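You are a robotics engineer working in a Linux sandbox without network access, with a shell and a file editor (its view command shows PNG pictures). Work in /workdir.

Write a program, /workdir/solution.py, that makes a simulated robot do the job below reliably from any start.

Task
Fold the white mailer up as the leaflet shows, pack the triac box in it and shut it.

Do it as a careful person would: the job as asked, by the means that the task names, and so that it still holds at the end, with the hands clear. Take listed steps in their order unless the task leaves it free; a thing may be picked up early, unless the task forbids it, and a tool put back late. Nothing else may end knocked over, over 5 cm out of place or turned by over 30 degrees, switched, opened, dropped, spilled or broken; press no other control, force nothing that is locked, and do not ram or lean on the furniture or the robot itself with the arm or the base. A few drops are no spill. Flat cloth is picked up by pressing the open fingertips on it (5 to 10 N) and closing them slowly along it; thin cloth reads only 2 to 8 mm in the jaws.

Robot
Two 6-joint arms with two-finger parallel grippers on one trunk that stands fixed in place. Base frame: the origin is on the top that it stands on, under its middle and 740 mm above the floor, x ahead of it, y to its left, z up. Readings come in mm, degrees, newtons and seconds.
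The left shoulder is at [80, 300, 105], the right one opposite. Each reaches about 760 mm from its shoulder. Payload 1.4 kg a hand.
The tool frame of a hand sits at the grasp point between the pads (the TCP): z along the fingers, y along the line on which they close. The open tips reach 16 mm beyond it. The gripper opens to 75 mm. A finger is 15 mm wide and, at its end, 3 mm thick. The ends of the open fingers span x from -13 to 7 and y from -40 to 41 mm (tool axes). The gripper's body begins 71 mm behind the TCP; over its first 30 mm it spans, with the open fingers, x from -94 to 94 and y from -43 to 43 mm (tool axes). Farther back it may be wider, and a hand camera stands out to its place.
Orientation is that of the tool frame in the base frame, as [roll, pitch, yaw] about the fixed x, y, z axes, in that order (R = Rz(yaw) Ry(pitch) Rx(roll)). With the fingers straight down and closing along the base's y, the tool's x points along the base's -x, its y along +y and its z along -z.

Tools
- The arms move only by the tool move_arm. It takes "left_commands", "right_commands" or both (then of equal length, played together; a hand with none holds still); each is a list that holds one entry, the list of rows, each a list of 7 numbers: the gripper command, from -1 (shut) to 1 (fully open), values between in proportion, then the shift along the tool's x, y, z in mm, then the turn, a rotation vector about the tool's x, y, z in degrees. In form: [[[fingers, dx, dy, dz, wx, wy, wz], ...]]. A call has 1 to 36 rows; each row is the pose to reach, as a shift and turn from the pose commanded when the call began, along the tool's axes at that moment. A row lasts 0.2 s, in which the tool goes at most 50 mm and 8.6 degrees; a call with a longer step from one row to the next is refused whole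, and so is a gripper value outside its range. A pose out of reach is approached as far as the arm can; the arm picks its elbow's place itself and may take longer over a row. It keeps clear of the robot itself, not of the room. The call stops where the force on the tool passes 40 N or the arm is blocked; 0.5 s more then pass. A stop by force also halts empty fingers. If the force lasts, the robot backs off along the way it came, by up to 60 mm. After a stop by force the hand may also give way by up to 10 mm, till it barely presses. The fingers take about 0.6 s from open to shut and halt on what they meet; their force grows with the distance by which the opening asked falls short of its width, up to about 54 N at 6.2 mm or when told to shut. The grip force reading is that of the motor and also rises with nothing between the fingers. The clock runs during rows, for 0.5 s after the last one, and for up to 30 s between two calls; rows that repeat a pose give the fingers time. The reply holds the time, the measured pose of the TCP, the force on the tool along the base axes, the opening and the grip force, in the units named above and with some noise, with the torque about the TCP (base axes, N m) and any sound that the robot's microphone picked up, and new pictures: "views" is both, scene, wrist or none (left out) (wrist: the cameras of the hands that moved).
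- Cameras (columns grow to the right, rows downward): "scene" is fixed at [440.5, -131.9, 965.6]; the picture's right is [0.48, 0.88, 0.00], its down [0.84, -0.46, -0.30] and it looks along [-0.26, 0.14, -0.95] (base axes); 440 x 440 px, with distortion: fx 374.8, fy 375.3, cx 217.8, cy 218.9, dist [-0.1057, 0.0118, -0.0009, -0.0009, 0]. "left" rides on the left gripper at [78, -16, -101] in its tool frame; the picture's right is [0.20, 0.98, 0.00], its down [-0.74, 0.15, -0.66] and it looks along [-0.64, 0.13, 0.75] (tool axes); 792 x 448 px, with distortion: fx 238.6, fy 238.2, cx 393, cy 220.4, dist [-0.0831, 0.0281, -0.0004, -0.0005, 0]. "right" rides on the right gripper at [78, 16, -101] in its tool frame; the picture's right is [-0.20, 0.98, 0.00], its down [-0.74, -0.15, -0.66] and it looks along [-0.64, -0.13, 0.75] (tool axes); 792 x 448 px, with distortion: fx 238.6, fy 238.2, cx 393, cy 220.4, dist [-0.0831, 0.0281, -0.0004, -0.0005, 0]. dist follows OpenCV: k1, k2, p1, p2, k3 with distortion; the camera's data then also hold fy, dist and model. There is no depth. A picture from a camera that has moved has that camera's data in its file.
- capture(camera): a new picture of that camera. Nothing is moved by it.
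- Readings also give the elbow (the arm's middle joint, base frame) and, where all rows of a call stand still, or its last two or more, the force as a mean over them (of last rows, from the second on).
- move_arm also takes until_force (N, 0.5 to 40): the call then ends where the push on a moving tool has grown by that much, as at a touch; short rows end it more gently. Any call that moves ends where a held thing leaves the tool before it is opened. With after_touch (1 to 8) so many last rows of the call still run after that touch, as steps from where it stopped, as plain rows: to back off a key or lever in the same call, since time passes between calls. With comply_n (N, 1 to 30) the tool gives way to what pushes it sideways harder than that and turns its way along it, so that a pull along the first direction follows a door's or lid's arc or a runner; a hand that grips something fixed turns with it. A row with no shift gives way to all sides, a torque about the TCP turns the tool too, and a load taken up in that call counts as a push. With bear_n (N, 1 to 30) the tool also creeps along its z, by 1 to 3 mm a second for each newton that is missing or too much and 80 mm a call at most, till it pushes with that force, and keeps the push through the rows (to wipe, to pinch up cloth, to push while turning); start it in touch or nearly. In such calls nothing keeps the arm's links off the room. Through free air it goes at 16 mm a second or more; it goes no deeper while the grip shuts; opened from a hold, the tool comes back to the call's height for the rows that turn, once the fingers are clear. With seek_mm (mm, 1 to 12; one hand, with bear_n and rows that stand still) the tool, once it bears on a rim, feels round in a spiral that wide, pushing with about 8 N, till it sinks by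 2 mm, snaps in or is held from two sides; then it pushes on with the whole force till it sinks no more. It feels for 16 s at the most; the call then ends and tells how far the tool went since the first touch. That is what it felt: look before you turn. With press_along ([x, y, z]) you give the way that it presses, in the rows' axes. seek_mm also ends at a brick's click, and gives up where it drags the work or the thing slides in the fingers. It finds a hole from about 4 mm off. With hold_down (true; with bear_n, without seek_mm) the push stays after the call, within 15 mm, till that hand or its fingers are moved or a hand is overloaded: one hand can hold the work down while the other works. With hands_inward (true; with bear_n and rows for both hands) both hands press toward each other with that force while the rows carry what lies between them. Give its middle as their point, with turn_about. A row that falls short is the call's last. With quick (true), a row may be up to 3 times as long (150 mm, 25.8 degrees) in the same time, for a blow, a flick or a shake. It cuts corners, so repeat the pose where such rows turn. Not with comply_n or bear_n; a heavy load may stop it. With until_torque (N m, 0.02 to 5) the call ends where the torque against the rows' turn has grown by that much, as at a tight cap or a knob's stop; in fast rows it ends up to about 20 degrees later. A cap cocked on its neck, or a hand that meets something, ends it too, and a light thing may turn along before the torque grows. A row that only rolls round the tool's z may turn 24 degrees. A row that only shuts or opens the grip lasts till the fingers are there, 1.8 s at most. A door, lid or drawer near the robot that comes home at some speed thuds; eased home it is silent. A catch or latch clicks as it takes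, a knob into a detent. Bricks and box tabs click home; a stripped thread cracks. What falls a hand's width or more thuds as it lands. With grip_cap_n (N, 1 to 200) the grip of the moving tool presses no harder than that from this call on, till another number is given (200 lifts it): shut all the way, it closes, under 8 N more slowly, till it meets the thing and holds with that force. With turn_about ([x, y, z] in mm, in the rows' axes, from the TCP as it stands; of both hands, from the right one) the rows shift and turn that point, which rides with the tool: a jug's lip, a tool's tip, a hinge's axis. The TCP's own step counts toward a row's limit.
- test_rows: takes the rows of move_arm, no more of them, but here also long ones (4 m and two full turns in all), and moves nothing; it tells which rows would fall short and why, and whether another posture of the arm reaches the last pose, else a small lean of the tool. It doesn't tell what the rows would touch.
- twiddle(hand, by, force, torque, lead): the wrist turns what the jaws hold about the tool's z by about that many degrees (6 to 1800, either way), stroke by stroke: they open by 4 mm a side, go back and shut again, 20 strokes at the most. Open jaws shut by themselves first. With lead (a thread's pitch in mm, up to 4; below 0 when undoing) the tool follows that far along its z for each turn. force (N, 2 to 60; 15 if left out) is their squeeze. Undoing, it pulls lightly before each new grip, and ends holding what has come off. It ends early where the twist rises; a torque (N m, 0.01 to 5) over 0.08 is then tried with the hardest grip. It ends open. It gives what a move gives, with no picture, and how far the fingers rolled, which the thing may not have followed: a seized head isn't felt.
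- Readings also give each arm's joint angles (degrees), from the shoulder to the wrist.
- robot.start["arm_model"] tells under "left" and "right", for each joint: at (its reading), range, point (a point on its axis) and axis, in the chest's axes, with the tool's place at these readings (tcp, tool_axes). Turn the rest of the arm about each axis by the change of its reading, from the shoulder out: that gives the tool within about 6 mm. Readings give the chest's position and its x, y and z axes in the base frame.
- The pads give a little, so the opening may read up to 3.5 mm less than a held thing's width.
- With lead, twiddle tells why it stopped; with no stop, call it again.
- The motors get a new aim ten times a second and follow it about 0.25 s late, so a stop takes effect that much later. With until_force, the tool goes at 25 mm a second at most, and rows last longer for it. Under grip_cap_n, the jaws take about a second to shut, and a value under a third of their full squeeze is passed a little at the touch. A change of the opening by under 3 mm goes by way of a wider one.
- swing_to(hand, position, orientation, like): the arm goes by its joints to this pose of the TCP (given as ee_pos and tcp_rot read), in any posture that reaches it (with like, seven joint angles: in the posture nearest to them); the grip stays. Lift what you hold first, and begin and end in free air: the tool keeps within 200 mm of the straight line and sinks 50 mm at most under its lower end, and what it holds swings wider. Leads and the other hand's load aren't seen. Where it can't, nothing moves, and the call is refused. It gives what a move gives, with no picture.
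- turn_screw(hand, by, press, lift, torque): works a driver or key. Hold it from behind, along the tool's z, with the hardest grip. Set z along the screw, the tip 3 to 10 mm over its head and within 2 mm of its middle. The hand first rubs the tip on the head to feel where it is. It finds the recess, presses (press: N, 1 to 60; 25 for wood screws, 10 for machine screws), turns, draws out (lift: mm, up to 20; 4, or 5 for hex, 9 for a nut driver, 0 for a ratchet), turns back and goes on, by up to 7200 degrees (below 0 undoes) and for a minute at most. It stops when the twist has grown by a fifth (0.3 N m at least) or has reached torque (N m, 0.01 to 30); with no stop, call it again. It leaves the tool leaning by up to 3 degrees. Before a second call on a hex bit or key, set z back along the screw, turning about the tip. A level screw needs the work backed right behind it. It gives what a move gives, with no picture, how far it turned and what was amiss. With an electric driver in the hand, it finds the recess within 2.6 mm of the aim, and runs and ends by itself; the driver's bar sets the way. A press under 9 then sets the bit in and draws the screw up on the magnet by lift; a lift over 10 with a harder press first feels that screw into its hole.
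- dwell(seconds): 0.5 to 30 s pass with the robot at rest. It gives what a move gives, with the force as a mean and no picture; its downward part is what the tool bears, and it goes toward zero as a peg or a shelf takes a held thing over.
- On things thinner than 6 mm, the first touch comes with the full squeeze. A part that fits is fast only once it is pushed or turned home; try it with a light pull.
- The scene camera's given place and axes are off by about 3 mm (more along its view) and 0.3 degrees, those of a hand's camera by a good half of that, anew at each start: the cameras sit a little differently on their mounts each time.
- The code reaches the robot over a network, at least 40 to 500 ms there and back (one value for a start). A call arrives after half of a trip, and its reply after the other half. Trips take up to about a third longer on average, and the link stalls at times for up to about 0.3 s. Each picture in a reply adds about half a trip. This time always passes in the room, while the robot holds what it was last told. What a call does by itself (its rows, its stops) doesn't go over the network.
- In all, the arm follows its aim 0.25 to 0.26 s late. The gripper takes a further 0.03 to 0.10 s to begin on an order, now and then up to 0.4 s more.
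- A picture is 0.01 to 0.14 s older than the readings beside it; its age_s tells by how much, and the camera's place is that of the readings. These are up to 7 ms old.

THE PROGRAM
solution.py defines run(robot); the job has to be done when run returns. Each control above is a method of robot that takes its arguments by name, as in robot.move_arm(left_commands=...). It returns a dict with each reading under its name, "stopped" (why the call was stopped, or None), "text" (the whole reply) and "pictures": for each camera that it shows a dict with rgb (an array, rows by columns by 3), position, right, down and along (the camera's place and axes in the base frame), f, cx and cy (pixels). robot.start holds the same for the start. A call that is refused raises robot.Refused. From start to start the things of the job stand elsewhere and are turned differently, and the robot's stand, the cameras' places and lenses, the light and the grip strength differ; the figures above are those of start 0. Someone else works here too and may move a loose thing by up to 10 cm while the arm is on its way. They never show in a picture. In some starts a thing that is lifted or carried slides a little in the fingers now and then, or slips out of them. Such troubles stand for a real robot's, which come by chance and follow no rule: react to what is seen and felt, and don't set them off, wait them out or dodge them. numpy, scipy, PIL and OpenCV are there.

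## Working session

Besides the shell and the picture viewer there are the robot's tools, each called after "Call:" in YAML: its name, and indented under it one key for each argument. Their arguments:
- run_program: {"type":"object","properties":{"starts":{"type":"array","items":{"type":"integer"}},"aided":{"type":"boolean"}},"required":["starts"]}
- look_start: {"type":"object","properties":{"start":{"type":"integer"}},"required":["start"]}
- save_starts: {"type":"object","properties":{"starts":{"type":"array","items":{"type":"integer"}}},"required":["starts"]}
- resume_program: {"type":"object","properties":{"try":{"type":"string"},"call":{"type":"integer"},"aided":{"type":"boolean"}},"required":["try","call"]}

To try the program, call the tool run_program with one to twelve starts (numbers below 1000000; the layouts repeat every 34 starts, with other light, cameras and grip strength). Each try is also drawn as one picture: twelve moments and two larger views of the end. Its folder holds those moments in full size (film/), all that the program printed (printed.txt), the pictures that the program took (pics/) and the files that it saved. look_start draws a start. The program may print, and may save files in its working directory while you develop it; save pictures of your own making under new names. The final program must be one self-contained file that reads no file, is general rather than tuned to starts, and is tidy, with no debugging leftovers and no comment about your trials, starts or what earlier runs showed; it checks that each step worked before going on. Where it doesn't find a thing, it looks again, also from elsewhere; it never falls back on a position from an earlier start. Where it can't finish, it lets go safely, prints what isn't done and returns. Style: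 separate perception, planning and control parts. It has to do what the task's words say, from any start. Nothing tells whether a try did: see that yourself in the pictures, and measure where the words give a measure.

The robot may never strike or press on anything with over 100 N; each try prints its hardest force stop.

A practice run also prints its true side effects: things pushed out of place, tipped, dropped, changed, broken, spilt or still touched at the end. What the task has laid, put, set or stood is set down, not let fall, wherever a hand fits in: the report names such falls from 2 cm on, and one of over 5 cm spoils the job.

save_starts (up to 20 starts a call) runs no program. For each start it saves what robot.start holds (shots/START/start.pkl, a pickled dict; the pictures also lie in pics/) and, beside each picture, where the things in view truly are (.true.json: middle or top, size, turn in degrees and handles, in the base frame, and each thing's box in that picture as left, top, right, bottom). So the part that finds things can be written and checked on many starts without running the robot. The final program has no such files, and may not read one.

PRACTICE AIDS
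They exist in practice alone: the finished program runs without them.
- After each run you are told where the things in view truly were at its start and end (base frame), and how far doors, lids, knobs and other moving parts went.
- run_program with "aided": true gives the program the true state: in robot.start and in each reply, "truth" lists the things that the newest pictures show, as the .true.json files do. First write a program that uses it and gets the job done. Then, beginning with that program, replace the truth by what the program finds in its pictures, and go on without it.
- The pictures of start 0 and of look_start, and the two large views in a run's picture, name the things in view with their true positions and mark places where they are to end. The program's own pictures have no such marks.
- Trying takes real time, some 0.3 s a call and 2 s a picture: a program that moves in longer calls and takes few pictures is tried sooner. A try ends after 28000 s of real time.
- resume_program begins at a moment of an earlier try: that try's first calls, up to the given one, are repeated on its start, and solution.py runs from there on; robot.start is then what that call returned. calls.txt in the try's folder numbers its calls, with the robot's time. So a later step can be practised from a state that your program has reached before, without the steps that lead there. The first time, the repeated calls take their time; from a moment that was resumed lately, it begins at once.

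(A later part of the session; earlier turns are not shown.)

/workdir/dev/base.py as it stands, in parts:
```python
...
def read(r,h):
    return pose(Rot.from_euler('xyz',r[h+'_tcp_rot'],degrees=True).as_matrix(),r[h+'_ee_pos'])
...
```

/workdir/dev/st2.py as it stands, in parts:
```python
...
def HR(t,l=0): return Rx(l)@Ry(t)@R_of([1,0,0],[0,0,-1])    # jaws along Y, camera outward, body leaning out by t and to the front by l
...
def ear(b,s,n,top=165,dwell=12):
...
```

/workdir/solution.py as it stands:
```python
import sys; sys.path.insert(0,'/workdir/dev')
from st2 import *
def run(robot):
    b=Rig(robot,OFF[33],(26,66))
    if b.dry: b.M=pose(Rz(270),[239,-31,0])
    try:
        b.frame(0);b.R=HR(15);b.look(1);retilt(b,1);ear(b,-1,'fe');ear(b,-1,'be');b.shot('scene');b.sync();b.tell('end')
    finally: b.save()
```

```bash
cd /workdir && cat dev/rig.py && cat dev/st0.py && cat dev/st1.py && cat dev/st2.py
```

```text
from mot import *
import geo,glob,os,track
ARM={1:'right',-1:'left'}
def Rx(a): return rotv([a,0,0])
def Ry(a): return rotv([0,a,0])
def Rz(a): return rotv([0,0,a])
def cs(a): return np.cos(np.radians(a)),np.sin(np.radians(a))
def K(R,p,F=(0,0,0),g=None,tip=TIP,ang=None): return dict(R=R,p=np.array(p,float),F=np.array(F,float),g=g,tip=np.array(tip,float),ang=ang)
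def fit_truth(r):
    t=truth_of(r);A=[];B=[]
    for k,p in (('F',(0,-51.5)),('B',(0,51.5)),('lo',(-88.1,0)),('ro',(88.1,0))):
        if k in t: A.append(p);B.append(t[k]['pivot'][:2])
    A.append((0,0));B.append(t['M']['centre'][:2]);A=np.array(A,float);B=np.array(B,float)
    a=A-A.mean(0);b=B-B.mean(0);y0=np.radians(t['M']['yaw'])
    yaw=np.degrees(np.arctan2((a[:,0]*b[:,1]-a[:,1]*b[:,0]).sum()+1e4*np.sin(y0),(a*b).sum()+1e4*np.cos(y0)))
    R=Rz(yaw);return pose(R,np.r_[B.mean(0)-R[:2,:2]@A.mean(0),0])
MOUNT={'left':np.array([.9,-1.3,1.1,.07,.14,.05]),'right':np.array([.5,-1.5,1.,0,0,0])}
class Rig(Bot):
    def __init__(s,robot,off,resume=None):
        cmd=grip=None;s.past=[]
        if resume:
            s.past=pickle.load(open(glob.glob('/workdir/runs/%03d_*'%resume[0])[0]+'/log.pkl','rb'))[:resume[1]]
            cmd,grip,ang=s.past[-1][:3];cmd=dict(cmd);grip=dict(grip)
        super().__init__(robot,cmd,grip,off);s.dry=type(robot).__name__=='Dry';s.want=dict(s.cmd);s.ang=dict(ang) if resume else {};s.pics=[];s.tip={h:TIP for h in HANDS}
        s.n=len(s.past);s.F=pose(Rz(-90),[230,0,0]);s.M=s.F;s.q=0;s.E={h:np.eye(4) for h in HANDS};s.tag='';s.last=''
    def sync(s):
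        for k,t in truth_of(s.r).items():
            if 'now' in t and not s.dry: s.ang[k]=t['now']
        while len(s.past)<s.n+len(s.log): s.past.append((dict(s.cmd),dict(s.grip),dict(s.ang)))
    def frame(s,q=0):
        if not s.dry: s.M=fit_truth(s.r)
        s.q=q;s.F=s.M@pose(Rz(q),[0,0,0])
    def world(s,side,k):
        m=np.diag([side,1,1.]);f=np.diag([1,side,1.])
        return s.E[ARM[side]]@s.F@tip_pose(m@k['R']@f,m@k['p'],f@k['tip']),s.F[:3,:3]@m@k['F'],f@k['tip']
    def keys(s,side,ks):
        h=ARM[side];out=[];g=s.grip[h]
        for k in ks if isinstance(ks,list) else [ks]:
            T,F,tip=s.world(side,k);g=g if k['g'] is None else k['g'];s.want[h]=T;s.tip[h]=tip
            out.append((loaded(h,T,F,tip) if not np.isnan(ik(h,T)).any() else T,g))
            if s.dry:
                if k['ang']: s.ang.update(k['ang'])
                s.check({**s.grip,h:g},k['p'],{**s.cmd,h:out[-1][0]})
        return out
    def check(s,grip,p,cmd):
        w={h:(g+1)*37.5 for h,g in grip.items()};t=geo.report(s.want,w,s.M,s.ang)
        import re;t+=''.join(' cmd:'+x for x in re.findall(r'HANDS \d+|.-post \d+|.\.lim',geo.report(cmd,w)))
        if t!=s.last: s.say('  ',s.tag,np.round(p).astype(int) if len(p) else '',t)
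        s.last=t
    def go(s,side,ks,**kw):
        s.move(**{ARM[side]:s.keys(side,ks)},**kw);s.sync()
    def both(s,kr,kl,**kw):
        s.move(right=s.keys(1,kr),left=s.keys(-1,kl),**kw);s.sync()
    def glide(s,side,k,**kw):
        h=ARM[side];(T,g),=s.keys(side,k);a=ik(h,s.cmd[h]);b=ik(h,T);n=int(abs(b-a).max()/6)+2
        s.move(**{h:[(fk(h,a+(b-a)*u),s.grip[h]+(g-s.grip[h])*u) for u in np.linspace(0,1,n)[1:]]},step=45,turn=8.3,**kw);s.sync()
    def wait(s,t):
        if not s.dry: s.r=s.robot.dwell(seconds=t);s.log.append((dict(s.cmd),s.r));s.sync()
    def tell(s,tag,*sides):
        s.tag=tag
        if s.dry: return
        r=s.r;Fi=inv(s.F);txt='%-6s#%d'%(tag,len(s.past))
        for side in sides:
            h=ARM[side];m=np.diag([side,1,1.]);Fh=Fi@inv(s.E[h]);p=m@geo.tf(Fh@s.where(h),s.tip[h]);e=p-m@geo.tf(Fh@s.want[h],s.tip[h])
            txt+=' %s%s e%s F%s w%d'%(h[0],np.round(p).astype(int),np.round(e).astype(int),np.round(m@Fi[:3,:3]@r[h+'_force']).astype(int),r[h+'_grip_width'])
        t=truth_of(r);D=inv(s.M)@fit_truth(r) if 'M' in t else np.eye(4)
        txt+=' M%d,%d,%d°t%d|'%(round(D[0,3]),round(D[1,3]),round(np.degrees(np.arctan2(D[1,0],D[0,0]))),t['M']['tilt']) if 'M' in t else ''
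        seen=getattr(s,'seen',{})
        for k in SHORT.values():
            if k in t and abs(t[k]['now']-seen.get(k,0))>1.5: txt+=' %s%d'%(k,round(t[k]['now']));seen[k]=t[k]['now']
        s.seen=seen
        s.say(txt.replace('[ ','[').replace('  ',' ').replace('  ',' '),(r['stopped'] or '')[:70],r.get('sound') or '',*[l for l in r['text'].split('\n') if 'sound' in l or 'heard' in l])
    def look(s,side,keep=False):
        h=ARM[side]
        if s.dry: return
        c=s.shot(h);r=s.r;s.sync();tr=s.log[-1][1]
        if 'M' in truth_of(tr): r['truth']=tr['truth']+[t for t in r.get('truth',[]) if t['name'] not in [u['name'] for u in tr['truth']]];s.sync()
        Ts={k:s.where(k) for k in HANDS};Tc=track.nudge(Ts[h]@inv(read(r,h))@track.campose(c),MOUNT[h])
        v=track.View(c,Tc,track.robot_mask(c,Tc,Ts,{k:r[k+'_grip_width'] for k in HANDS},h));M=fit_truth(r)
        f=track.refine(v,track.slide(v,M,s.ang,10,2,2,2),s.ang,cam_sd=(2.5,.7))
        if not keep: s.M=M;s.F=M@pose(Rz(s.q),[0,0,0])
        if f['good']>40: s.E[h]=Tc@inv(f['T'])@inv(M)
        p=geo.tf(Ts[h],TIP);s.say('look',h,f['good'],f['n'],geo.tf(s.E[h],p)-p)
        cv2.imwrite('fit%03d.png'%len(s.past),track.overlay(v,f))
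    def snap(s,*views):
        Ts=s.want if s.dry else {h:inv(s.E[h])@s.where(h) for h in HANDS};ws={h:(g+1)*37.5 if s.dry else s.r[h+'_grip_width'] for h,g in s.grip.items()}
        M=s.M if s.dry else fit_truth(s.r)
        s.pics.append((s.tag,dict(Ts),ws,M,dict(s.ang),views or ((200,25),)))
    def save(s):
        s.sync();pickle.dump(s.past,open('log.pkl','wb'));pickle.dump(s.pics,open('snaps.pkl','wb'))
from rig import *
def park(b):
    t=truth_of(b.r)['box'];c=np.array(t['centre'][:2]+[0.]);b.F=np.eye(4)
    def P(az,p): return tip_pose(R_of([*cs(az),0],[0,0,-1]),p)
    a=t['yaw']+360
    b.move(left=[(P(a,c+[0,0,70]),1),P(a,c+[0,0,8])],hold=1);b.move(left=(None,-1),hold=3,grip_cap_n=20)
    b.move(left=[P(a,c+[0,0,14]),P(180,[225,365,14]),P(180,[225,365,7])],hold=1)
    b.move(left=(None,1),hold=3,grip_cap_n=200);b.move(left=[P(180,[225,365,90]),P(180,[300,340,130])]);b.sync()
def slot_move(b,h,sx,dirx,goal):
    M=fit_truth(b.r) if not b.dry else b.M;b.M=M
    R=Ry(-7*sx)@R_of([0,dirx,0],[0,0,-1]);tip=np.array([-.5,-38.7*sx*dirx,16.]);S=np.array([81.75*sx,0,0])
    def PS(M,p,F=(0,0,0)): return loaded(h,M@tip_pose(R,p,tip),np.array(F,float),tip)
    b.move(**{h:(None,1)});b.swing(h,PS(M,S+[-3*sx,0,30]));b.look(1 if h=='right' else -1);M=b.E[h]@b.M
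    b.move(**{h:[PS(M,S+[-3*sx,0,8]),PS(M,S+[-3*sx,0,3],[0,0,-3])]},hold=1)
    b.move(**{h:[PS(M,S+[d*sx,0,2],M[:3,:3]@[2.5*sx,0,-3]) for d in (0,3,6)]},hold=1,views='wrist');b.say('slot',geo.tf(inv(M)@b.where(h),tip))
    y0=np.degrees(np.arctan2(M[1,0],M[0,0]))%360;sg=np.sign(goal[2]-y0)
    def Mat(u): return b.E[h]@pose(Rz(y0+(goal[2]-y0)*u),b.M[:3,3]+(np.r_[goal[:2],0]-b.M[:3,3])*min(1,2*u))
    def at(u,tw,fr=2):
        v=(Mat(u+.005)-Mat(max(u-.005,0)))@np.r_[S,1]
        return PS(Mat(u)@turn([0,0,1],S,tw),S+[0,0,1],fr*unit(v[:3])+[0,0,-2])
    b.move(**{h:[at(u,sg*min(11,u*100)) for u in np.linspace(0,1,25)[1:]]},step=8,turn=4,hold=1)
    b.move(**{h:at(1,0,0)},hold=1,turn=4)
    T=b.where(h);b.move(**{h:[T,shifted(T,[0,0,30])]},views='scene');b.sync();b.say(tstr(b.r))
    if b.dry: b.M=Mat(1)
def prepare(b):
    park(b)
    slot_move(b,'right',1,1,(295,50,180))
    b.move(right=shifted(b.cmd['right'],[0,0,40]));b.swing('right',tip_pose(hand_R(30,10),[290,-200,110]));b.shot('scene');b.sync()
    b.want=dict(b.cmd);b.frame(90);b.E={h:np.eye(4) for h in HANDS};b.tell('ready')
from rig import *
from model import panel_poses
def hold(b,s,R,x,y,f=20,g=None):
    b.go(s,[K(R,[x,y,30],g=g),K(R,[x,y,8])],step=14);b.go(s,K(R,[x,y,1],[0,0,-f]),hold=1,step=12);b.held=(s,R,x,y)
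def unhold(b,up=30):
    s,R,x,y=b.held;b.go(s,[K(R,[x,y,6]),K(R,[x,y,up])])
def SP(t): return Ry(t)@R_of([0,-1,0],[0,0,-1])     # jaws along X, camera to the front, body leaning out by t
def G(w): return w/37.5-1
def lower_tip(w): return np.array([0,-w/2 if (SP(0)@[0,1,0])[0]<0 else w/2,16.])
def at(b,s):
    h=ARM[s];return np.diag([s,1,1.])@geo.tf(inv(b.F)@inv(b.E[h])@b.where(h),b.tip[h])
def pry(b,s,hinge,edge,y,top,N,lift,down=4,w=40,lean=16,n=6,k=.6):
    tip=lower_tip(w);R=SP(lean)
    b.glide(s,K(R,[edge+8,y,25],g=G(w),tip=tip),hold=1);b.look(s)
    b.go(s,[K(R,[edge+8,y,5],tip=tip),K(R,[edge+8,y,0],[0,0,-down],tip=tip)],hold=1,step=10);z=1 if b.dry else at(b,s)[2]
    b.go(s,[K(R,[edge+8,y,z],[-.9*down,0,-down],tip=tip),K(R,[edge,y,z],[-.9*down,0,-down],tip=tip),K(R,[edge,y,z],[-5-.5*down,0,-down],tip=tip)],hold=1,step=6)
    b.tell('in',s);L=(edge if b.dry else at(b,s)[0])-hinge;ks=[K(R,[hinge+L,y,z],[-5,0,0],tip=tip)]
    b.go(s,ks[0])
    for a in np.linspace(0,top,n+1)[1:]:
        c,sn=cs(a);f=lift*min(1,a/25);m=5+(N-5)*min(1,a/15)
        ks.append(K(SP(lean-a*k),[hinge+L*c,y,z+L*sn],[-m*c-f*sn,0,-m*sn+f*c],tip=tip))
    for k_ in ks[1:]: b.go(s,k_,step=8,turn=4);b.tell('lift',s)
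    c,sn=cs(top*.5)
    b.go(s,[K(SP(lean-top*k/2),[hinge+L*c,y,1+L*sn],[-3*c,0,-3*sn],tip=tip),K(SP(lean),[edge+12,y,5+L*sn],tip=tip)],hold=1);b.tell('off',s)
def arc(hinge,y,a,r,f,lean,name):
    c,sn=cs(a);return K(SP(lean),[hinge+r*c+3.5*sn,y,1.5+r*sn-3.5*c],[-f*sn,0,f*c],g=-1,ang={name:a})
def back_wall(b,s=1):
    b.tag='bw';R=SP(49)
    b.glide(-s,K(R,[30,0,50],g=-1),hold=1);b.look(-s);hold(b,-s,R,30,0);b.tell('hold',-s)
    R=SP(57);y=98
    b.glide(s,K(R,[205,y,30],g=-1),hold=1);b.look(s)
    b.go(s,[K(R,[205,y,-22]),K(R,[172,y,-22])],hold=1,step=12);b.tell('under',s)
    b.go(s,[K(R,[51.5+118*cs(a)[0],y,118*cs(a)[1]],1.5*np.array([-cs(a)[1],0,cs(a)[0]]),ang=dict(B=a*.95,L=min(12,a*.5))) for a in (10,25,42,60,76)],step=14);b.tell('wing',s)
    R=SP(55)
    for p,F in (([72,50,80],[-2.5,-2,0]),([66,0,42],[-4,-2,0])): b.go(s,K(R,p,F),step=12);b.tell('slide',s)
    for a,f in ((90,4),(110,4.5),(125,5),(138,6),(150,8)):
        b.go(s,arc(51.5,0,a,39,f,55-max(0,a-90)*.3,'B'),step=10);b.ang['L']=b.ang['L'] if not b.dry else min(5,135-a);b.tell('a%d'%a,s)
    b.wait(15);b.tell('dwell',s,-s)
    b.snap((180,10))
    b.go(s,[arc(51.5,0,a,39,0,55,'B') for a in (130,110,90,75)]+[K(R,[140,0,50],ang=dict(B=85,L=0))],hold=1);b.tell('free',s)
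    unhold(b);b.go(-s,K(SP(45),[130,30,50]))
def front_wall(b,s=-1):
    b.tag='fw';R=SP(3)
    b.go(-s,[K(SP(50),[190,0,70]),K(SP(33),[160,-30,215]),K(SP(27),[50,-30,215]),K(SP(20),[-15,-30,200]),K(SP(5),[-5,-30,120])],step=35);b.go(-s,K(R,[4,-25,60]),hold=1);b.look(-s);hold(b,-s,R,4,-25);b.tell('hold',-s)
    R=SP(55);y=72
    b.go(s,K(R,[120,y,25]),hold=1);b.look(s);b.go(s,[K(R,[120,y,-18]),K(R,[89,y,-18])],hold=1,step=12);b.tell('under',s)
    for a,y in ((0,72),(15,72),(30,68),(50,48),(70,28),(90,25),(110,25),(125,25),(138,25),(158,25)):
        b.go(s,arc(51.5,y,a,38,9 if a>140 else min(5,1+a/6),55 if a<110 else 62,'F'),step=10)
    b.wait(15);b.tell('dwell',s,-s)
    b.snap((180,10))
    b.go(s,[arc(51.5,y,a,39,0,62 if a>100 else 55,'F') for a in (130,110,90,75)]+[K(R,[110,y,50],ang=dict(F=85))],hold=1);b.tell('free',s)
    unhold(b,80);b.go(s,K(SP(30),[230,0,90]));b.shot('scene');b.sync();b.tell('done')
from st1 import *
def HR(t,l=0): return Rx(l)@Ry(t)@R_of([1,0,0],[0,0,-1])    # jaws along Y, camera outward, body leaning out by t and to the front by l
GRIP=(40,-52.5,26)
def take(b,s,t=40):
    b.tag='take';x,y,z=GRIP;R=b.R=HR(t)
    b.glide(s,K(R,[x,y,75],g=G(30)),hold=1);b.look(s)
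    b.go(s,K(R,[x,y,z]),hold=1,step=14);b.go(s,K(R,[x,y,z],g=-1),hold=3);b.tell('take',s)
def carry(b,s,goal,up=8):
    x,y,z=GRIP;R=b.R;M0=b.M;y0=np.degrees(np.arctan2(M0[1,0],M0[0,0]));d=(goal[2]-y0+180)%360-180;n=int(abs(d)/8)+3;ks=[]
    for u,h in [(0,up)]+[(u,up) for u in np.linspace(0,1,n)[1:]]+[(1,0)]:
        b.M=b.F=pose(Rz(y0+d*u),M0[:3,3]+(np.r_[goal[:2],0]-M0[:3,3])*u);ks+=b.keys(s,K(R,[x,y,z+h]))
    b.move(**{ARM[s]:ks},step=12,hold=1);b.sync();b.tell('carry',s)
def own(s,n): return ('r' if s>0 else 'l')+n
def on(b,s,n,ang,p):
    """point p of a flat panel and the panel's inward normal, in the side's frame"""
    A={('r'+k[1:] if k[0]==own(s,'') else k):v for k,v in b.ang.items() if k[0]!=own(-s,'')};A.update({('r'+k if k not in 'FBLT' else k):v for k,v in ang.items()})
    T=panel_poses(A)['r'+n if n not in 'FBLT' else n];return geo.tf(T,np.array(p,float)),T[:3,2]
def retilt(b,s,t=40,f=8):
    x,y,z=GRIP;b.go(s,K(b.R,[x,y,z],g=G(16)),hold=1);b.R=HR(t);b.go(s,K(b.R,[x,y,z]),hold=1);b.go(s,K(b.R,[x,y,z],g=-1),hold=2);b.go(s,K(b.R,[x,y,z],[0,0,-f]));b.tell('grip',s)
def ear(b,s,n,top=165,dwell=12):
    b.tag=n;sg=1 if n=='be' else -1;R=HR(50,25 if sg>0 else 0)
    def key(a,f,r=38,d=4.5):
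        p,nn=on(b,s,n,{n:a},[85+r,sg*71,1.5-d]);return K(R,p,f*nn,g=-1,ang={own(s,n):max(a,0)} if f else None)
    k=key(0,0,41,14);b.glide(s,K(R,k['p']+[35,0,15],g=-1),hold=1);b.look(s);k=key(0,0,41,14)
    b.go(s,[K(R,k['p']+[25,0,0]),k],step=15)
    for A in ((10,30,50),(70,90),(110,130),(150,top)):
        b.go(s,[key(a,1.5) for a in A],step=12,hold=1);b.tell('a%d'%A[-1],s)
    b.snap((200,40));b.wait(dwell);b.tell('dwell',s)
    k=key(100,0,38,6);b.go(s,[key(a,0,38,6) for a in (150,125)]+[k,K(R,k['p']+[15,0,45],ang={own(s,n):97}),K(R,[150,0,70])],step=15);b.tell('free',s)
```

```bash
cd /workdir && cat dev/model.py && cat dev/geo.py && cat dev/track.py
```

```text
from base import *
from scipy.ndimage import map_coordinates
def mirror(P): return [(-x,y) for x,y in P]
def flipy(P): return [(x,-y) for x,y in P]
EAR=[(85,54.5),(129.5,54.5),(132.5,57.5),(132.5,81.5),(108,96.6),(85,97.2)]
WING=[(76.7,102.5),(82,103),(90,106.7),(97.5,112.6),(104.3,120.5),(110.3,130.3),(116.3,144),(116.3,178.5),(76.7,193.3)]
OUTER=[(88.1,-52.8),(136.2,-52.8),(136.2,52.8),(88.1,52.8)]
TOP=[(136.2,-48),(143.2,-48),(143.2,48),(136.2,48)]
INNER=[(143.2,-48),(189.5,-45.5),(189.5,45.5),(143.2,48)]
NOTCH=[(11*np.cos(a),-100+11*np.sin(a)) for a in np.radians([180,144,108,72,36,0])]
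TUCK=[(72.5,199),(72.5,223),(70,232),(64,239),(55,241.5)]
# name: parent, hinge point, axis, outline (starts and ends on the hinge)
PANELS={
 'base':(None,None,None,[(-88.1,-51.5),(88.1,-51.5),(88.1,51.5),(-88.1,51.5)]),
 'F':('base',(0,-51.5),(-1,0),[(-85,-51.5),(-85,-100)]+NOTCH+[(85,-100),(85,-51.5)]),
 'B':('base',(0,51.5),(1,0),[(85,51.5),(85,99.6),(-85,99.6),(-85,51.5)]),
 'L':('B',(0,99.6),(1,0),[(76.7,99.6),(76.7,199),(-76.7,199),(-76.7,99.6)]),
 'T':('L',(0,199),(1,0),TUCK+mirror(TUCK)[::-1]),
}
for s,k in ((1,'r'),(-1,'l')):
    m=(lambda P:P) if s>0 else mirror
    PANELS[k+'fe']=('F',(85*s,0),(0,-s),m(flipy(EAR)))
    PANELS[k+'be']=('B',(85*s,0),(0,-s),m(EAR))
    PANELS[k+'o']=('base',(88.1*s,0),(0,-s),m(OUTER))
    PANELS[k+'t']=(k+'o',(136.2*s,0),(0,-s),m(TOP))
    PANELS[k+'i']=(k+'t',(143.2*s,0),(0,-s),m(INNER))
    PANELS[k+'w']=('L',(76.7*s,0),(0,-s),m(WING))
NAMES=list(PANELS)
def panel_poses(ang):
    T={'base':np.eye(4)}
    for n,(par,p,a,_) in PANELS.items():
        if par: T[n]=T[par]@turn([*a,0],[*p,1.5],ang.get(n,0))
    return T
def inside(poly,P):
    poly=np.asarray(poly,float);a=poly;b=np.roll(poly,-1,0);x=P[:,0,None];y=P[:,1,None]
    with np.errstate(all='ignore'):
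        c=((a[:,1]>y)!=(b[:,1]>y))&(x<(b[:,0]-a[:,0])*(y-a[:,1])/(b[:,1]-a[:,1])+a[:,0])
    return c.sum(1)%2==1
def rim_points(step=4):
    out=[]
    for k,n in enumerate(NAMES):
        poly=np.array(PANELS[n][3],float)
        for a,b in zip(poly,np.roll(poly,-1,0)):
            L=np.linalg.norm(b-a);t=(b-a)/L;m=max(1,int(round(L/step)))
            P=a+np.outer((np.arange(m)+.5)/m,b-a);nn=np.array([t[1],-t[0]])
            if inside(poly,((a+b)/2+0.2*nn)[None])[0]: nn=-nn
            near=np.zeros(m,int)
            for d,code in ((4,1),(0.3,2)):
                for o in NAMES:
                    if o!=n: near[inside(PANELS[o][3],P+d*nn)]=code
            for p,c in zip(P,near): out.append([k,*p,*t,*nn,c])
    return np.array(out)
RIM=rim_points()
def campose(c): return pose(Rot.from_matrix(np.c_[c['right'],c['down'],c['along']]).as_matrix(),c['position'])
def proj(c,T,P):
    Q=(np.asarray(P,float)-T[:3,3])@T[:3,:3];z=np.maximum(Q[...,2],1e-3);x=np.clip(Q[...,0]/z,-2.3,2.3);y=np.clip(Q[...,1]/z,-2.3,2.3)
    k1,k2,p1,p2,k3=c['dist'];r2=x*x+y*y;d=1+k1*r2+k2*r2*r2+k3*r2**3
    return np.stack([c['f']*(x*d+2*p1*x*y+p2*(r2+2*x*x))+c['cx'],c['fy']*(y*d+p1*(r2+2*y*y)+2*p2*x*y)+c['cy']],-1)
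def sample(im,uv):
    uv=np.asarray(uv,np.float32);sh=uv.shape[:-1];f=uv.reshape(-1,2);n=len(f);w=1000
    g=np.zeros(((n+w-1)//w*w,2),np.float32);g[:n]=f;g=g.reshape(-1,w,2)
    o=cv2.remap(im,g,None,cv2.INTER_LINEAR,borderMode=cv2.BORDER_REPLICATE)
    return o.reshape(-1,*im.shape[2:])[:n].reshape(*sh,*im.shape[2:])
def nudge(T,d):
    return T@pose(rotv(d[3:]),d[:3])
def fit_flat(c,T,coarse=True):
    red=c['rgb'][...,0].astype(np.float32);rgb=c['rgb'].astype(np.float32);H,W=red.shape
    S=RIM[RIM[:,7]==0];P=np.c_[S[:,1:3],np.full(len(S),3.)];N=np.c_[S[:,5:7],np.zeros(len(S))];Tn=np.c_[S[:,3:5],np.zeros(len(S))]
    def geo(T):
        uv=proj(c,T,P);t=proj(c,T,P+Tn*.2)-uv;n=np.c_[t[:,1],-t[:,0]];n/=np.linalg.norm(n,axis=1)[:,None]+1e-9
        n*=np.sign(((proj(c,T,P+N*.2)-uv)*n).sum(1))[:,None]
        ok=(uv[:,0]>4)&(uv[:,0]<W-5)&(uv[:,1]>4)&(uv[:,1]<H-5)
        return uv,n,ok
    if coarse:
        lg=np.log(red+20)
        for sig,rng,st in ((4,7,1.4),(2,1.5,0.5)):
            g=cv2.GaussianBlur(lg,(0,0),sig);G=np.dstack([cv2.Sobel(g,cv2.CV_32F,1,0),cv2.Sobel(g,cv2.CV_32F,0,1)])*sig/8
            best=(-1,T)
            for rx in np.arange(-rng,rng+.01,st):
                for ry in np.arange(-rng,rng+.01,st):
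                    for rz in np.arange(-rng,rng+.01,st*2):
                        T2=nudge(T,[0,0,0,rx,ry,rz]);uv,n,ok=geo(T2)
                        sc=(np.clip(-(sample(G,uv)*n).sum(1),-.1,.2)*ok).sum()
                        if sc>best[0]: best=(sc,T2)
            T=best[1]
    for rad in (10,8,6,4,3,2.5,2,2):
        uv,n,ok=geo(T);off=np.arange(-rad-1,rad+1.01,.5)
        pr=sample(red,uv[:,None]+off[:,None]*n[:,None]);g=pr[:,:-4]-pr[:,4:];o=off[2:-2]
        k=np.clip(g.argmax(1),1,len(o)-2);i=np.arange(len(k));a,b,d=g[i,k-1],g[i,k],g[i,k+1]
        e=o[k]+.25*np.clip((a-d)/np.minimum(a-2*b+d,-1e-6),-1,1)
        cin=sample(rgb,uv+(e[:,None]-2.5)*n);cout=sample(rgb,uv+(e[:,None]+3)*n)
        ok&=(b>12)&(cin[:,0]>.8*cin[:,2])&(cout[:,2]>1.25*cout[:,0])
        for it in range(3):
            tgt=uv+e[:,None]*n;u0=proj(c,T,P);r=((tgt-u0)*n).sum(1)
            J=np.stack([((proj(c,nudge(T,np.eye(6)[j]*.01),P)-u0)*n).sum(1)/.01 for j in range(6)],1)
            w=ok/(1+(r/(rad*.25))**2)
            T=nudge(T,np.linalg.solve(J.T@(J*w[:,None])+np.diag([.002]*3+[.02]*3),J.T@(w*r)))
    return T,ok&(abs(r)<1),r,uv
from base import *
from model import PANELS,panel_poses,inside
from scipy.spatial import ConvexHull,cKDTree
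from functools import lru_cache
def box(x,y,z): return np.array([[a,b,c] for a in x for b in y for c in z],float)
def cyl(a,b,r,n=10):
    a=np.array(a,float);b=np.array(b,float);z=unit(b-a);x=unit(np.cross(z,[.3,.5,.8]));y=np.cross(z,x);t=np.arange(n)*2*np.pi/n
    c=r*(np.outer(np.cos(t),x)+np.outer(np.sin(t),y));return np.r_[a+c,b+c]
def surf(V,st=4):
    H=ConvexHull(V);out=[]
    for f in H.simplices:
        a,b,c=V[f];n=int(max(np.linalg.norm(b-a),np.linalg.norm(c-a),np.linalg.norm(c-b))/st)+1
        u,v=np.meshgrid(np.arange(n+1),np.arange(n+1));m=u+v<=n
        out.append(a+np.outer(u[m]/n,b-a)+np.outer(v[m]/n,c-a))
    P=np.concatenate(out);return P[np.unique(np.round(P/st*1.3),axis=0,return_index=True)[1]]
SEC=[(0,-7,2.3),(21,-25,6),(41,-42,11.5),(52,-58,17),(61,-93,22),(70,-93,25)]
@lru_cache(None)
def hand_parts(h,w):
    P=[]
    for sg in (1,-1):
        for A,B in zip(SEC,SEC[1:]):
            P.append(('tip' if A[0]<20 else 'fing',np.concatenate([box([x,6.5],[sg*w/2,sg*(w/2+t)],[16-d]) for d,x,t in (A,B)])))
    P.append(('body',box([-94,10],[-43,43],[-51,-80])));P.append(('body',cyl([-44,0,-80],[-44,0,-195],33)))
    cy=16 if h=='right' else -16
    P.append(('cam',cyl([74,cy,-97],[98,cy*1.3,-125],20)));P.append(('cam',cyl([-15,0,-125],[90,cy,-122],7)))
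    return P,[(n,surf(V,3 if n=='tip' else 6)) for n,V in P]
def tf(T,P): return P@T[:3,:3].T+T[:3,3]
def arm_parts(h,T):
    q=ik(h,T)
    if np.isnan(q).any(): return []
    P,A,_=chain(h);_,L=fk(h,q,True);J=[tf(L[i],P[i]) for i in range(6)]
    return [('arm',cyl(J[0]*[1,1,0],J[1],45)),('arm',cyl(J[1],J[2],38)),('arm',cyl(J[2],J[3],35)),('arm',cyl(J[3],J[4],33))]
POST=[cyl([0,0,0],[0,0,35],50),cyl([0,0,35],[0,0,75],35),cyl([0,0,75],[-170,0,700],20)]
def panel_dist(n,Tn,P):
    Q=tf(inv(Tn),P);poly=np.array(PANELS[n][3],float);dz=abs(Q[:,2]-1.5)-1.5
    k=np.where(dz<40)[0]
    if not len(k): return 40
    Q=Q[k];dz=dz[k];a=poly;e=np.roll(poly,-1,0)-a;d=Q[:,None,:2]-a
    u=np.clip((d*e).sum(2)/(e*e).sum(1),0,1);dx=np.linalg.norm(d-u[...,None]*e,axis=2).min(1)*np.where(inside(poly,Q[:,:2]),-1,1)
    return np.where(dx>0,np.hypot(dx,np.maximum(dz,0)),dz).min()
def cloud(h,T,w): return [(n,tf(T,P)) for n,P in hand_parts(h,round(w))[1]]
def report(Ts,ws,M=None,ang=None,lim=8):
    out=[];C={}
    for h,T in Ts.items():
        q=ik(h,T);m=margin(h,T)
        if m<8: out.append('%s.lim%s'%(h[0],np.round(q)))
        c=cloud(h,T,ws[h]);C[h]=np.concatenate([P for n,P in c]+[surf(V,15) for n,V in arm_parts(h,T)])
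        for kind in ('fing','body','cam'):
            P=np.concatenate([P for n,P in c if n==kind]);on=P[P[:,0]<352]
            if len(on) and on[:,2].min()<lim: out.append('%s.%s-table %d'%(h[0],kind,on[:,2].min()))
        d=POSTT.query(C[h])[0].min()
        if d<20: out.append('%s-post %d'%(h[0],d))
        if M is not None:
            PP=panel_poses(ang)
            for kind in ('tip','fing','body','cam'):
                P=np.concatenate([P for n,P in c if n==kind])
                s=' '.join('%s%+d'%(n,round(d)) for n in PANELS for d in [panel_dist(n,M@PP[n],P)] if d<(3 if kind=='tip' else lim) )
                if s: out.append('%s.%s[%s]'%(h[0],kind,s))
    if len(C)==2:
        d=cKDTree(C['left']).query(C['right'],distance_upper_bound=30)[0].min()
        if d<25: out.append('HANDS %d'%d)
    return ' '.join(out)
POSTT=cKDTree(np.concatenate([surf(V,8) for V in POST]))
def draw(Ts,ws,M,ang,az=200,el=30,scale=1.3,size=(520,420),centre=None,extra=()):
    z=-np.array([np.cos(np.radians(el))*np.cos(np.radians(az)),np.cos(np.radians(el))*np.sin(np.radians(az)),np.sin(np.radians(el))])
    x=unit(np.cross(z,[0,0,1.]));V=np.c_[x,np.cross(z,x),z];c=M[:3,3]+[0,0,70] if centre is None else centre
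    W,H=size;img=np.full((H,W,3),(170,130,90),np.uint8);zb=np.full((H,W),1e9)
    def tri(P,col):
        Q=(P-c)@V;uv=Q[:,:2]*scale+[W/2,H/2];n=np.cross(Q[1]-Q[0],Q[2]-Q[0])
        if abs(n[2])<1e-6: return
        lo=np.clip(np.floor(uv.min(0)),0,[W,H]).astype(int);hi=np.clip(np.ceil(uv.max(0))+1,0,[W,H]).astype(int)
        if (hi<=lo).any(): return
        m=np.zeros((hi[1]-lo[1],hi[0]-lo[0]),np.uint8);cv2.fillPoly(m,[np.round((uv-lo)*16).astype(np.int32)],1,shift=4)
        yy,xx=np.nonzero(m);yy+=lo[1];xx+=lo[0]
        d=np.clip(Q[0,2]-(n[0]*(xx-uv[0,0])+n[1]*(yy-uv[0,1]))/scale/n[2],Q[:,2].min(),Q[:,2].max());k=d<zb[yy,xx]
        zb[yy[k],xx[k]]=d[k];img[yy[k],xx[k]]=np.array(col)*(0.45+0.55*abs(unit(n)@unit([.4,.6,.7])))
    def solid(P,col):
        for f in ConvexHull(P).simplices: tri(P[f],col)
    PP=panel_poses(ang)
    for i,n in enumerate(PANELS):
        p=np.array(PANELS[n][3],float);solid(tf(M@PP[n],np.r_[np.c_[p,0*p[:,0]],np.c_[p,0*p[:,0]+3]]),(255-25*(i%3),255-15*(i%4),255))
    for h,T in Ts.items():
        col=(90,200,90) if h=='left' else (90,90,230)
        for n,P in hand_parts(h,round(ws[h]))[0]: solid(tf(T,P),col)
        for n,P in arm_parts(h,T)[2:]: solid(P,np.array(col)*.7)
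    for P in extra: solid(P,(60,60,60))
    return img
from base import *
from model import PANELS,NAMES,panel_poses,inside,RIM,proj,sample,nudge,campose
import geo
from geo import tf
POLY={n:np.array(PANELS[n][3],float) for n in NAMES}
IDX=RIM[:,0].astype(int);CUT=RIM[:,7]<2
def subtree(n): return [n]+[k for c in NAMES if PANELS[c][0]==n for k in subtree(c)]
def hull_mask(c,Tc,parts,grow):
    m=np.zeros(c['rgb'].shape[:2],np.uint8)
    for P in parts:
        z=(P-Tc[:3,3])@Tc[:3,2]
        if z.max()<20: continue
        i,j=np.triu_indices(len(P),1);u=np.linspace(0,1,5)[:,None,None];Q=(P[i]*u+P[j]*(1-u)).reshape(-1,3);Q=Q[(Q-Tc[:3,3])@Tc[:3,2]>15]
        cv2.fillConvexPoly(m,cv2.convexHull(proj(c,Tc,Q).astype(np.int32)),1)
    return cv2.dilate(m,np.ones((2*grow+1,)*2,np.uint8))
def robot_mask(c,Tc,Ts,ws,own):
    parts=list(geo.POST)
    for h,T in Ts.items():
        parts+=[tf(T,P) for n,P in geo.hand_parts(h,round(ws[h]))[0] if not (h==own and n=='cam')]
        parts+=[P for n,P in geo.arm_parts(h,T)]
    return hull_mask(c,Tc,parts,3)
def first_hit(PP,eye,P,skip=None):
    """fraction of the way from the eye to P at which the card is first met"""
    best=np.full(len(P),np.inf)
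    for k,n in enumerate(NAMES):
        I=inv(PP[n]);e=tf(I,eye);d=tf(I,P)-e;face=3. if e[2]>1.5 else 0.
        with np.errstate(all='ignore'): t=(face-e[2])/d[:,2]
        q=e[:2]+t[:,None]*d[:,:2];lo,hi=POLY[n].min(0),POLY[n].max(0)
        m=(t>0)&(t<best)&(q>lo).all(1)&(q<hi).all(1)
        if skip is not None: m&=skip!=k
        m[m]=inside(POLY[n],q[m]);best[m]=t[m]
    return best
class View:
    def __init__(s,c,Tc,mask):
        s.c=c;s.Tc=Tc;s.mask=mask;s.lg=np.log(c['rgb'][...,0].astype(np.float32)+25);s.G={}
    def grad(s,sig):
        if sig not in s.G:
            g=cv2.GaussianBlur(s.lg,(0,0),sig);s.G[sig]=np.dstack([cv2.Sobel(g,cv2.CV_32F,1,0),cv2.Sobel(g,cv2.CV_32F,0,1)])*np.hypot(sig,1)/8
        return s.G[sig]
    def edges(s,T,ang,panels=None):
        """T: camera in the mailer frame -> visible outline samples (panel index, local point), pixels, outward normals"""
        PP=panel_poses(ang);A=np.array([PP[n] for n in NAMES]);sel=np.ones(len(RIM),bool) if panels is None else np.isin(IDX,[NAMES.index(n) for n in panels])
        S=RIM[sel];k=IDX[sel];R=A[k,:3,:3];eye=T[:3,3];z0=np.zeros(len(S))
        e=np.einsum('nji,nj->ni',R,eye-A[k,:3,3]);up=e[:,2]>1.5
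        L=np.c_[S[:,1:3],3.*up];P=np.einsum('nij,nj->ni',R,L)+A[k,:3,3]
        N=np.einsum('nij,nj->ni',R,np.c_[S[:,5:7],z0]);Tn=np.einsum('nij,nj->ni',R,np.c_[S[:,3:5],z0])
        uv=proj(s.c,T,P);t=proj(s.c,T,P+.2*Tn)-uv;ln=np.linalg.norm(t,axis=1)+1e-9;n=np.c_[t[:,1],-t[:,0]]/ln[:,None]
        out=((proj(s.c,T,P+N)-uv)*n).sum(1);n*=np.sign(out)[:,None]
        rim=((proj(s.c,T,P+R[:,:,2]*np.where(up,-3,3)[:,None])-uv)*n).sum(1)
        H,W=s.mask.shape;ok=(uv>4).all(1)&(uv<[W-5,H-5]).all(1)&((P-eye)@T[:3,2]>25)&(abs(out)>.12*ln/.2)
        ok[ok]=s.mask[uv[ok,1].astype(int),uv[ok,0].astype(int)]==0
        i=np.where(ok)[0];dist=np.linalg.norm(P[i]-eye,axis=1)
        seen=first_hit(PP,eye,P[i]-1.5*N[i],k[i])>1-1/dist
        side=np.cross(Tn[i],P[i]-eye);side*=(np.sign((side*N[i]).sum(1))/np.linalg.norm(side,axis=1))[:,None]
        free=np.isinf(first_hit(PP,eye,P[i]+side*(2+dist*.01)[:,None]))
        i=i[seen&(free|(CUT[sel][i]&(rim[i]>.8)))]
        return k[i],L[i],uv[i],n[i],np.minimum(ln[i]/.2*4/3,1)
    def score(s,T,ang,sig=1.5,panels=None):
        k,L,uv,n,w=s.edges(T,ang,panels)
        return float((w*(np.clip(-(sample(s.grad(sig),uv)*n).sum(1),-.02,.12)-.025)).sum()) if len(k) else 0.
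def points(k,L,ang):
    PP=panel_poses(ang);A=np.array([PP[n] for n in NAMES]);return np.einsum('nij,nj->ni',A[k,:3,:3],L)+A[k,:3,3]
def planar(x): return pose(rotv([0,0,x[2]]),[x[0],x[1],0])
def slide(v,M,ang,reach,swing,sig,step):
    T=inv(M)@v.Tc;k,L,uv,n,w=v.edges(T,ang);P=points(k,L,ang);G=v.grad(sig);best=(-1e9,M)
    if len(P)<10: return M
    g=np.arange(-reach,reach+.01,step);D=np.array([[a,b,0] for a in g for b in g])
    for a in np.arange(-swing,swing+.01,step/2):
        uv=proj(v.c,T,P@rotv([0,0,a]).T+D[:,None]);sc=(w*np.clip(-(sample(G,uv)*n).sum(2),-.02,.12)).sum(1)
        if sc.max()>best[0]: best=(sc.max(),M@planar([*D[sc.argmax(),:2],a]))
    return best[1]
def refine(v,M,ang,free=(),cam_sd=(1.5,.4),move_sd=(10,5),rads=(6,4,3,2,2),ang_sd=6):
    free=list(free);x=np.zeros(9+len(free));sd=np.r_[move_sd[0],move_sd[0],move_sd[1],[cam_sd[0]]*3,[cam_sd[1]]*3,[ang_sd]*len(free)]
    def state(x): return inv(M@planar(x))@nudge(v.Tc,x[3:9]),{**ang,**{n:ang.get(n,0)+d for n,d in zip(free,x[9:])}}
    for rad in rads:
        k,L,uv,n,w0=v.edges(*state(x))
        if len(k)<10: return dict(M=M,T=inv(M)@v.Tc,ang=ang,good=0,n=len(k),sd={},k=k,uv=uv,ok=np.zeros(len(k),bool),cov=np.diag(sd**2))
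        off=np.arange(-rad-1.5,rad+1.51,.5);pr=sample(v.lg,uv[:,None]+off[:,None]*n[:,None]);pr=np.exp(pr);g=(pr[:,:-4]-pr[:,4:])/pr.max(1,keepdims=True);o=off[2:-2]
        j=np.clip((g*np.exp(-.5*(o/rad/1.2)**2)).argmax(1),1,len(o)-2);i=np.arange(len(j));a,b,d=g[i,j-1],g[i,j],g[i,j+1]
        e=o[j]+.25*np.clip((a-d)/np.minimum(a-2*b+d,-1e-6),-2,2);ok=(b>.07)&(abs(e)<rad)
        def f(x):
            T,A=state(x);return (proj(v.c,T,points(k,L,A))*n).sum(1)
        tgt=(uv*n).sum(1)+e;f0=f(x);J=np.stack([(f(x+.01*u)-f0)/.01 for u in np.eye(len(x))],1);dx=np.zeros(len(x))
        for it in range(4):
            r=tgt-f0-J@dx;w=ok*w0/(1+(r/(rad*.3))**2)**2*.5
            H=J.T@(J*w[:,None])+np.diag(sd**-2.);dx=np.linalg.solve(H,J.T@(w*(tgt-f0))-x/sd**2)
        x=x+dx
    T,A=state(x);ok&=abs(r)<1.2;C=np.linalg.inv(H)
    return dict(M=M@planar(x),T=T,ang=A,good=int(ok.sum()),n=len(k),sd=dict(zip(free,np.sqrt(np.diag(C))[9:])),k=k,uv=uv,ok=ok,cov=C,cam=x[3:9])
def sweep(v,T,ang,name,lo,hi,st=2,panels=None):
    A=np.arange(lo,hi+.1,st);sc=np.array([v.score(T,{**ang,name:a},1.5,panels or [name]) for a in A]);return A[sc.argmax()],sc.max()
def overlay(v,fit,flip=True):
    im=v.c['rgb'][:,:,::-1].copy();im[v.mask>0]=im[v.mask>0]*.7+[0,0,50]
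    for p,o in zip(fit['uv'],fit['ok']): cv2.circle(im,tuple((p*8).astype(int)),6,(0,255,0) if o else (0,0,255),-1,cv2.LINE_AA,3)
    return im[::-1,::-1].copy() if flip else im
```

```bash
cd /workdir && cat dev/dry.py dev/snaps.py dev/show.py dev/hist.py o; ls runs; ls runs/026_start33; cat runs/026_start33/out.txt | tail -20
```

```text
import sys,os,runpy,json; sys.path.insert(0,'/workdir/dev')
from mot import *
class Dry:
    dry=True
    class Refused(Exception): pass
    def __init__(s,n):
        s.start=pickle.load(open(f'/workdir/shots/{n}/start.pkl','rb'));s.start['truth']=json.load(open(f'/workdir/shots/{n}/pics/000_scene.true.json'))['things']
        s.T={h:read(s.start,h) for h in HANDS};s.n=0
    def rep(s):
        r=dict(s.start);s.n+=1
        for h in HANDS: r[h+'_ee_pos']=s.T[h][:3,3];r[h+'_tcp_rot']=Rot.from_matrix(s.T[h][:3,:3]).as_euler('xyz',degrees=True)
        return r
    def move_arm(s,**k):
        for h in HANDS:
            if h+'_commands' in k:
                rows=np.array(k[h+'_commands'][0]);s.T[h]=s.T[h]@pose(rotv(rows[-1,4:]),rows[-1,1:4])
        return s.rep()
    def swing_to(s,hand,position,orientation,like=None):
        s.T[hand]=pose(Rot.from_euler('xyz',orientation,degrees=True).as_matrix(),position);return s.rep()
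    def capture(s,camera): return s.rep()
    def dwell(s,seconds): return s.rep()
os.chdir('/tmp');runpy.run_path('/workdir/solution.py')['run'](Dry(int(sys.argv[1])))
import re
last=None
for l in open('/tmp/out.txt'):
    if not re.search('fing|body|cam|HANDS|lim|LIMIT|post',l): continue
    l=re.sub(r' [lr]\.tip\[[^]]*\]','',l.strip());k=re.sub(r'[-+.\d ]','',l.split(']',1)[-1])
    if k!=last: print(l[:170])
    last=k
import sys,glob,pickle; sys.path.insert(0,'/workdir/dev')
from geo import *
d='/tmp' if sys.argv[1]=='dry' else sorted(glob.glob('/workdir/runs/*'),key=lambda p:int(p.split('/')[-1].split('_')[0]))[-1]
S=pickle.load(open(d+'/snaps.pkl','rb'))
if len(sys.argv)>2: S=eval('S['+sys.argv[2]+']') if ':' in sys.argv[2] else [S[int(i)] for i in sys.argv[2].split(',')]
ims=[]
for tag,Ts,ws,M,ang,views in S:
    for v in views:
        im=draw(Ts,ws,M,ang,*v,size=(440,340),scale=1.05);cv2.putText(im,tag,(5,20),0,0.7,(0,0,0),2);ims.append(im)
n=min(3,len(ims))
while len(ims)%n: ims.append(ims[0]*0)
cv2.imwrite('/workdir/v/a.png',np.vstack([np.hstack(ims[i:i+n]) for i in range(0,len(ims),n)]))
import sys,glob,os,cv2,numpy as np
if os.path.exists('/workdir/v/a.png'): os.remove('/workdir/v/a.png')
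d=sorted(glob.glob('/workdir/runs/*'),key=lambda p:int(p.split('/')[-1].split('_')[0]))[-1] if len(sys.argv)<2 or sys.argv[1]=='-' else glob.glob('/workdir/runs/'+sys.argv[1]+'*')[0]
f=[x for x in sorted(glob.glob(d+'/pics/*.png')) if '000_' not in x]
if len(sys.argv)>3: f=sorted(glob.glob(d+'/'+sys.argv[3]+'*.png'))
if len(sys.argv)>2: f=eval('f['+sys.argv[2]+']') if ':' in sys.argv[2] else [f[int(i)] for i in sys.argv[2].split(',')]
ims=[]
for x in f:
    im=cv2.imread(x)
    if 'scene' in x: im=cv2.copyMakeBorder(im,4,4,176,176,0)
    elif len(sys.argv)<4: im=im[::-1,::-1].copy()
    cv2.putText(im,x.split('/')[-1][:-4],(5,25),0,0.9,(0,0,255),2);ims.append(im)
n=2 if len(ims)<=4 else 3
if n==3: ims=[cv2.resize(i,None,fx=2/3,fy=2/3,interpolation=cv2.INTER_AREA) for i in ims]
while len(ims)%n: ims.append(ims[0]*0)
cv2.imwrite('/workdir/v/a.png',np.vstack([np.hstack(ims[i:i+n]) for i in range(0,len(ims),n)]))
import sys,glob,pickle
d=sorted(glob.glob('/workdir/runs/*'),key=lambda p:int(p.split('/')[-1].split('_')[0]))[-1]
L=pickle.load(open(d+'/log.pkl','rb'));last=None
for i in range(int(sys.argv[1]),len(L)):
    t=[round(L[i][2].get(k,0),1) for k in sys.argv[2:]]
    if t!=last: print('#%d'%(i+1),*t,end='; ')
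    last=t
#!/bin/bash
d=$(ls -d /workdir/runs/* | sort -V | tail -1); date +%T; cat $d/out.txt; grep -A12 Traceback $d/printed.txt | tail -5
grep -h -B8 'out of reach' $d/replies.txt | grep -E '^#|out of reach' | cut -c1-170 | head
003_start31
004_start31
005_start0
006_start0
007_start0
008_start0
008_start33
009_start33
010_start33
011_start33
012_start33
013_start33
014_start33
015_start33
016_start33
017_start33
018_start33
019_start33
020_start33
021_start33
022_start33
023_start33
024_start33
025_start33
026_start33
calls.txt
film
film.png
fit019.png
fit023.png
fit039.png
fit043.png
fit062.png
log.pkl
out.txt
pics
printed.txt
replies.txt
snaps.pkl
solution.py
slide #26 r[70 47 81] e[-2 -3 1] F[3 6 1] w0 M0,0,0°t0| B74 L5 lw1  
slide #27 r[63 1 48] e[-3 1 6] F[5 4 2] w0 M0,0,0°t0| L1  
a90 #28 r[51 2 50] e[-4 2 10] F[4 -3 2] w0 M0,0,0°t0| B88  
a110 #29 r[35 2 49] e[-7 2 9] F[3 1 2] w0 M0,0,0°t0| B108  
a125 #30 r[25 3 44] e[-7 3 9] F[3 -1 2] w0 M0,0,0°t0| B121  
a138 #31 r[17 2 37] e[-8 2 7] F[2 -1 4] w0 M0,0,0°t0| B135  
a150 #32 r[14 2 34] e[-5 2 10] F[4 1 8] w0 M0,0,0°t0| B139 lbe-9 rbe-9  
dwell #33 r[14 2 33] e[-6 2 9] F[3 1 6] w0 l[34 0 0] e[4 0 -1] F[2 0 23] w0 M0,0,0°t0| lbe-12 rbe-12  
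free #34 r[140 -1 47] e[0 -1 -3] F[0 -1 -1] w0 M0,0,0°t0| B83 lbe-1 rbe-1  
look right 77 124 [ 2.  -2.6 -0.1]
hold #41 r[ 7 -26 1] e[3 -1 0] F[0 -1 19] w0 M0,0,0°t0|  
look left 111 151 [-1.2  2.1 -2.5]
under #44 l[92 71 -20] e[3 -1 -2] F[0 1 -2] w0 M0,0,0°t0|  
dwell #55 l[22 36 23] e[5 11 4] F[5 1 10] w0 r[ 9 -26 0] e[5 -1 -1] F[1 0 20] w0 M1,2,-1°t0| F142 lfe-14 rfe-14  
free #56 l[110 23 49] e[0 -2 -1] F[0 0 0] w0 M1,3,-1°t0| F84 lfe-1 rfe-1  
done #59 M1,3,-1°t0|  
look right 70 139 [ 5.5 -2.9  0.5]
take #64 r[41 -51 28] e[1 1 2] F[0 -1 1] w2 M-1,1,0°t0| F90 B81  
carry #65 r[38 -52 28] e[-2 1 2] F[-1 0 1] w2 M1,4,0°t0| B78  
end #66 M1,4,0°t0|  
```

View /workdir/start0/pics/000_scene.png

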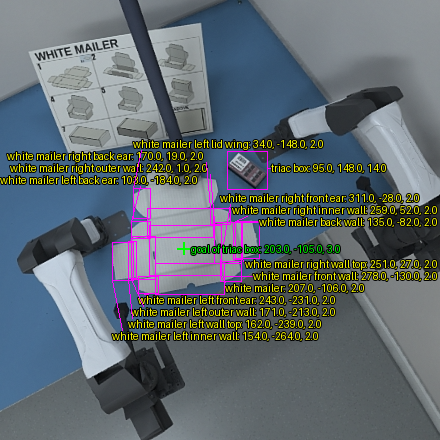

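```bash
cd /workdir && python - <<'E'
import re
s=open('dev/st2.py').read()
s=s.replace("def ear(b,s,n,top=165,dwell=12):","def ear(b,s,n,top=160,dwell=12):").replace("R=HR(50,25 if sg>0 else 0)","R=HR(42,28) if sg>0 else HR(45,0)").replace("[85+r,sg*71,1.5-d]","[85+r,sg*74,1.5-d]")
open('dev/st2.py','w').write(s)
E
python dev/dry.py 33; python dev/snaps.py dry
```

```text
[ 40 -52  26] r.fing[F+6]
a90 [ 64 -20  24] l.fing[lfe+7] r.fing[F-1]
a130 [ 51 -34  24] l.fing[F+3 lfe+1] r.fing[F-1]
dwell [ 55 -27  24] r.fing[F-1]
be [126  70  21] l.fing[lbe+6] r.fing[F-1]
be [120  41  27] r.fing[F-1]
```

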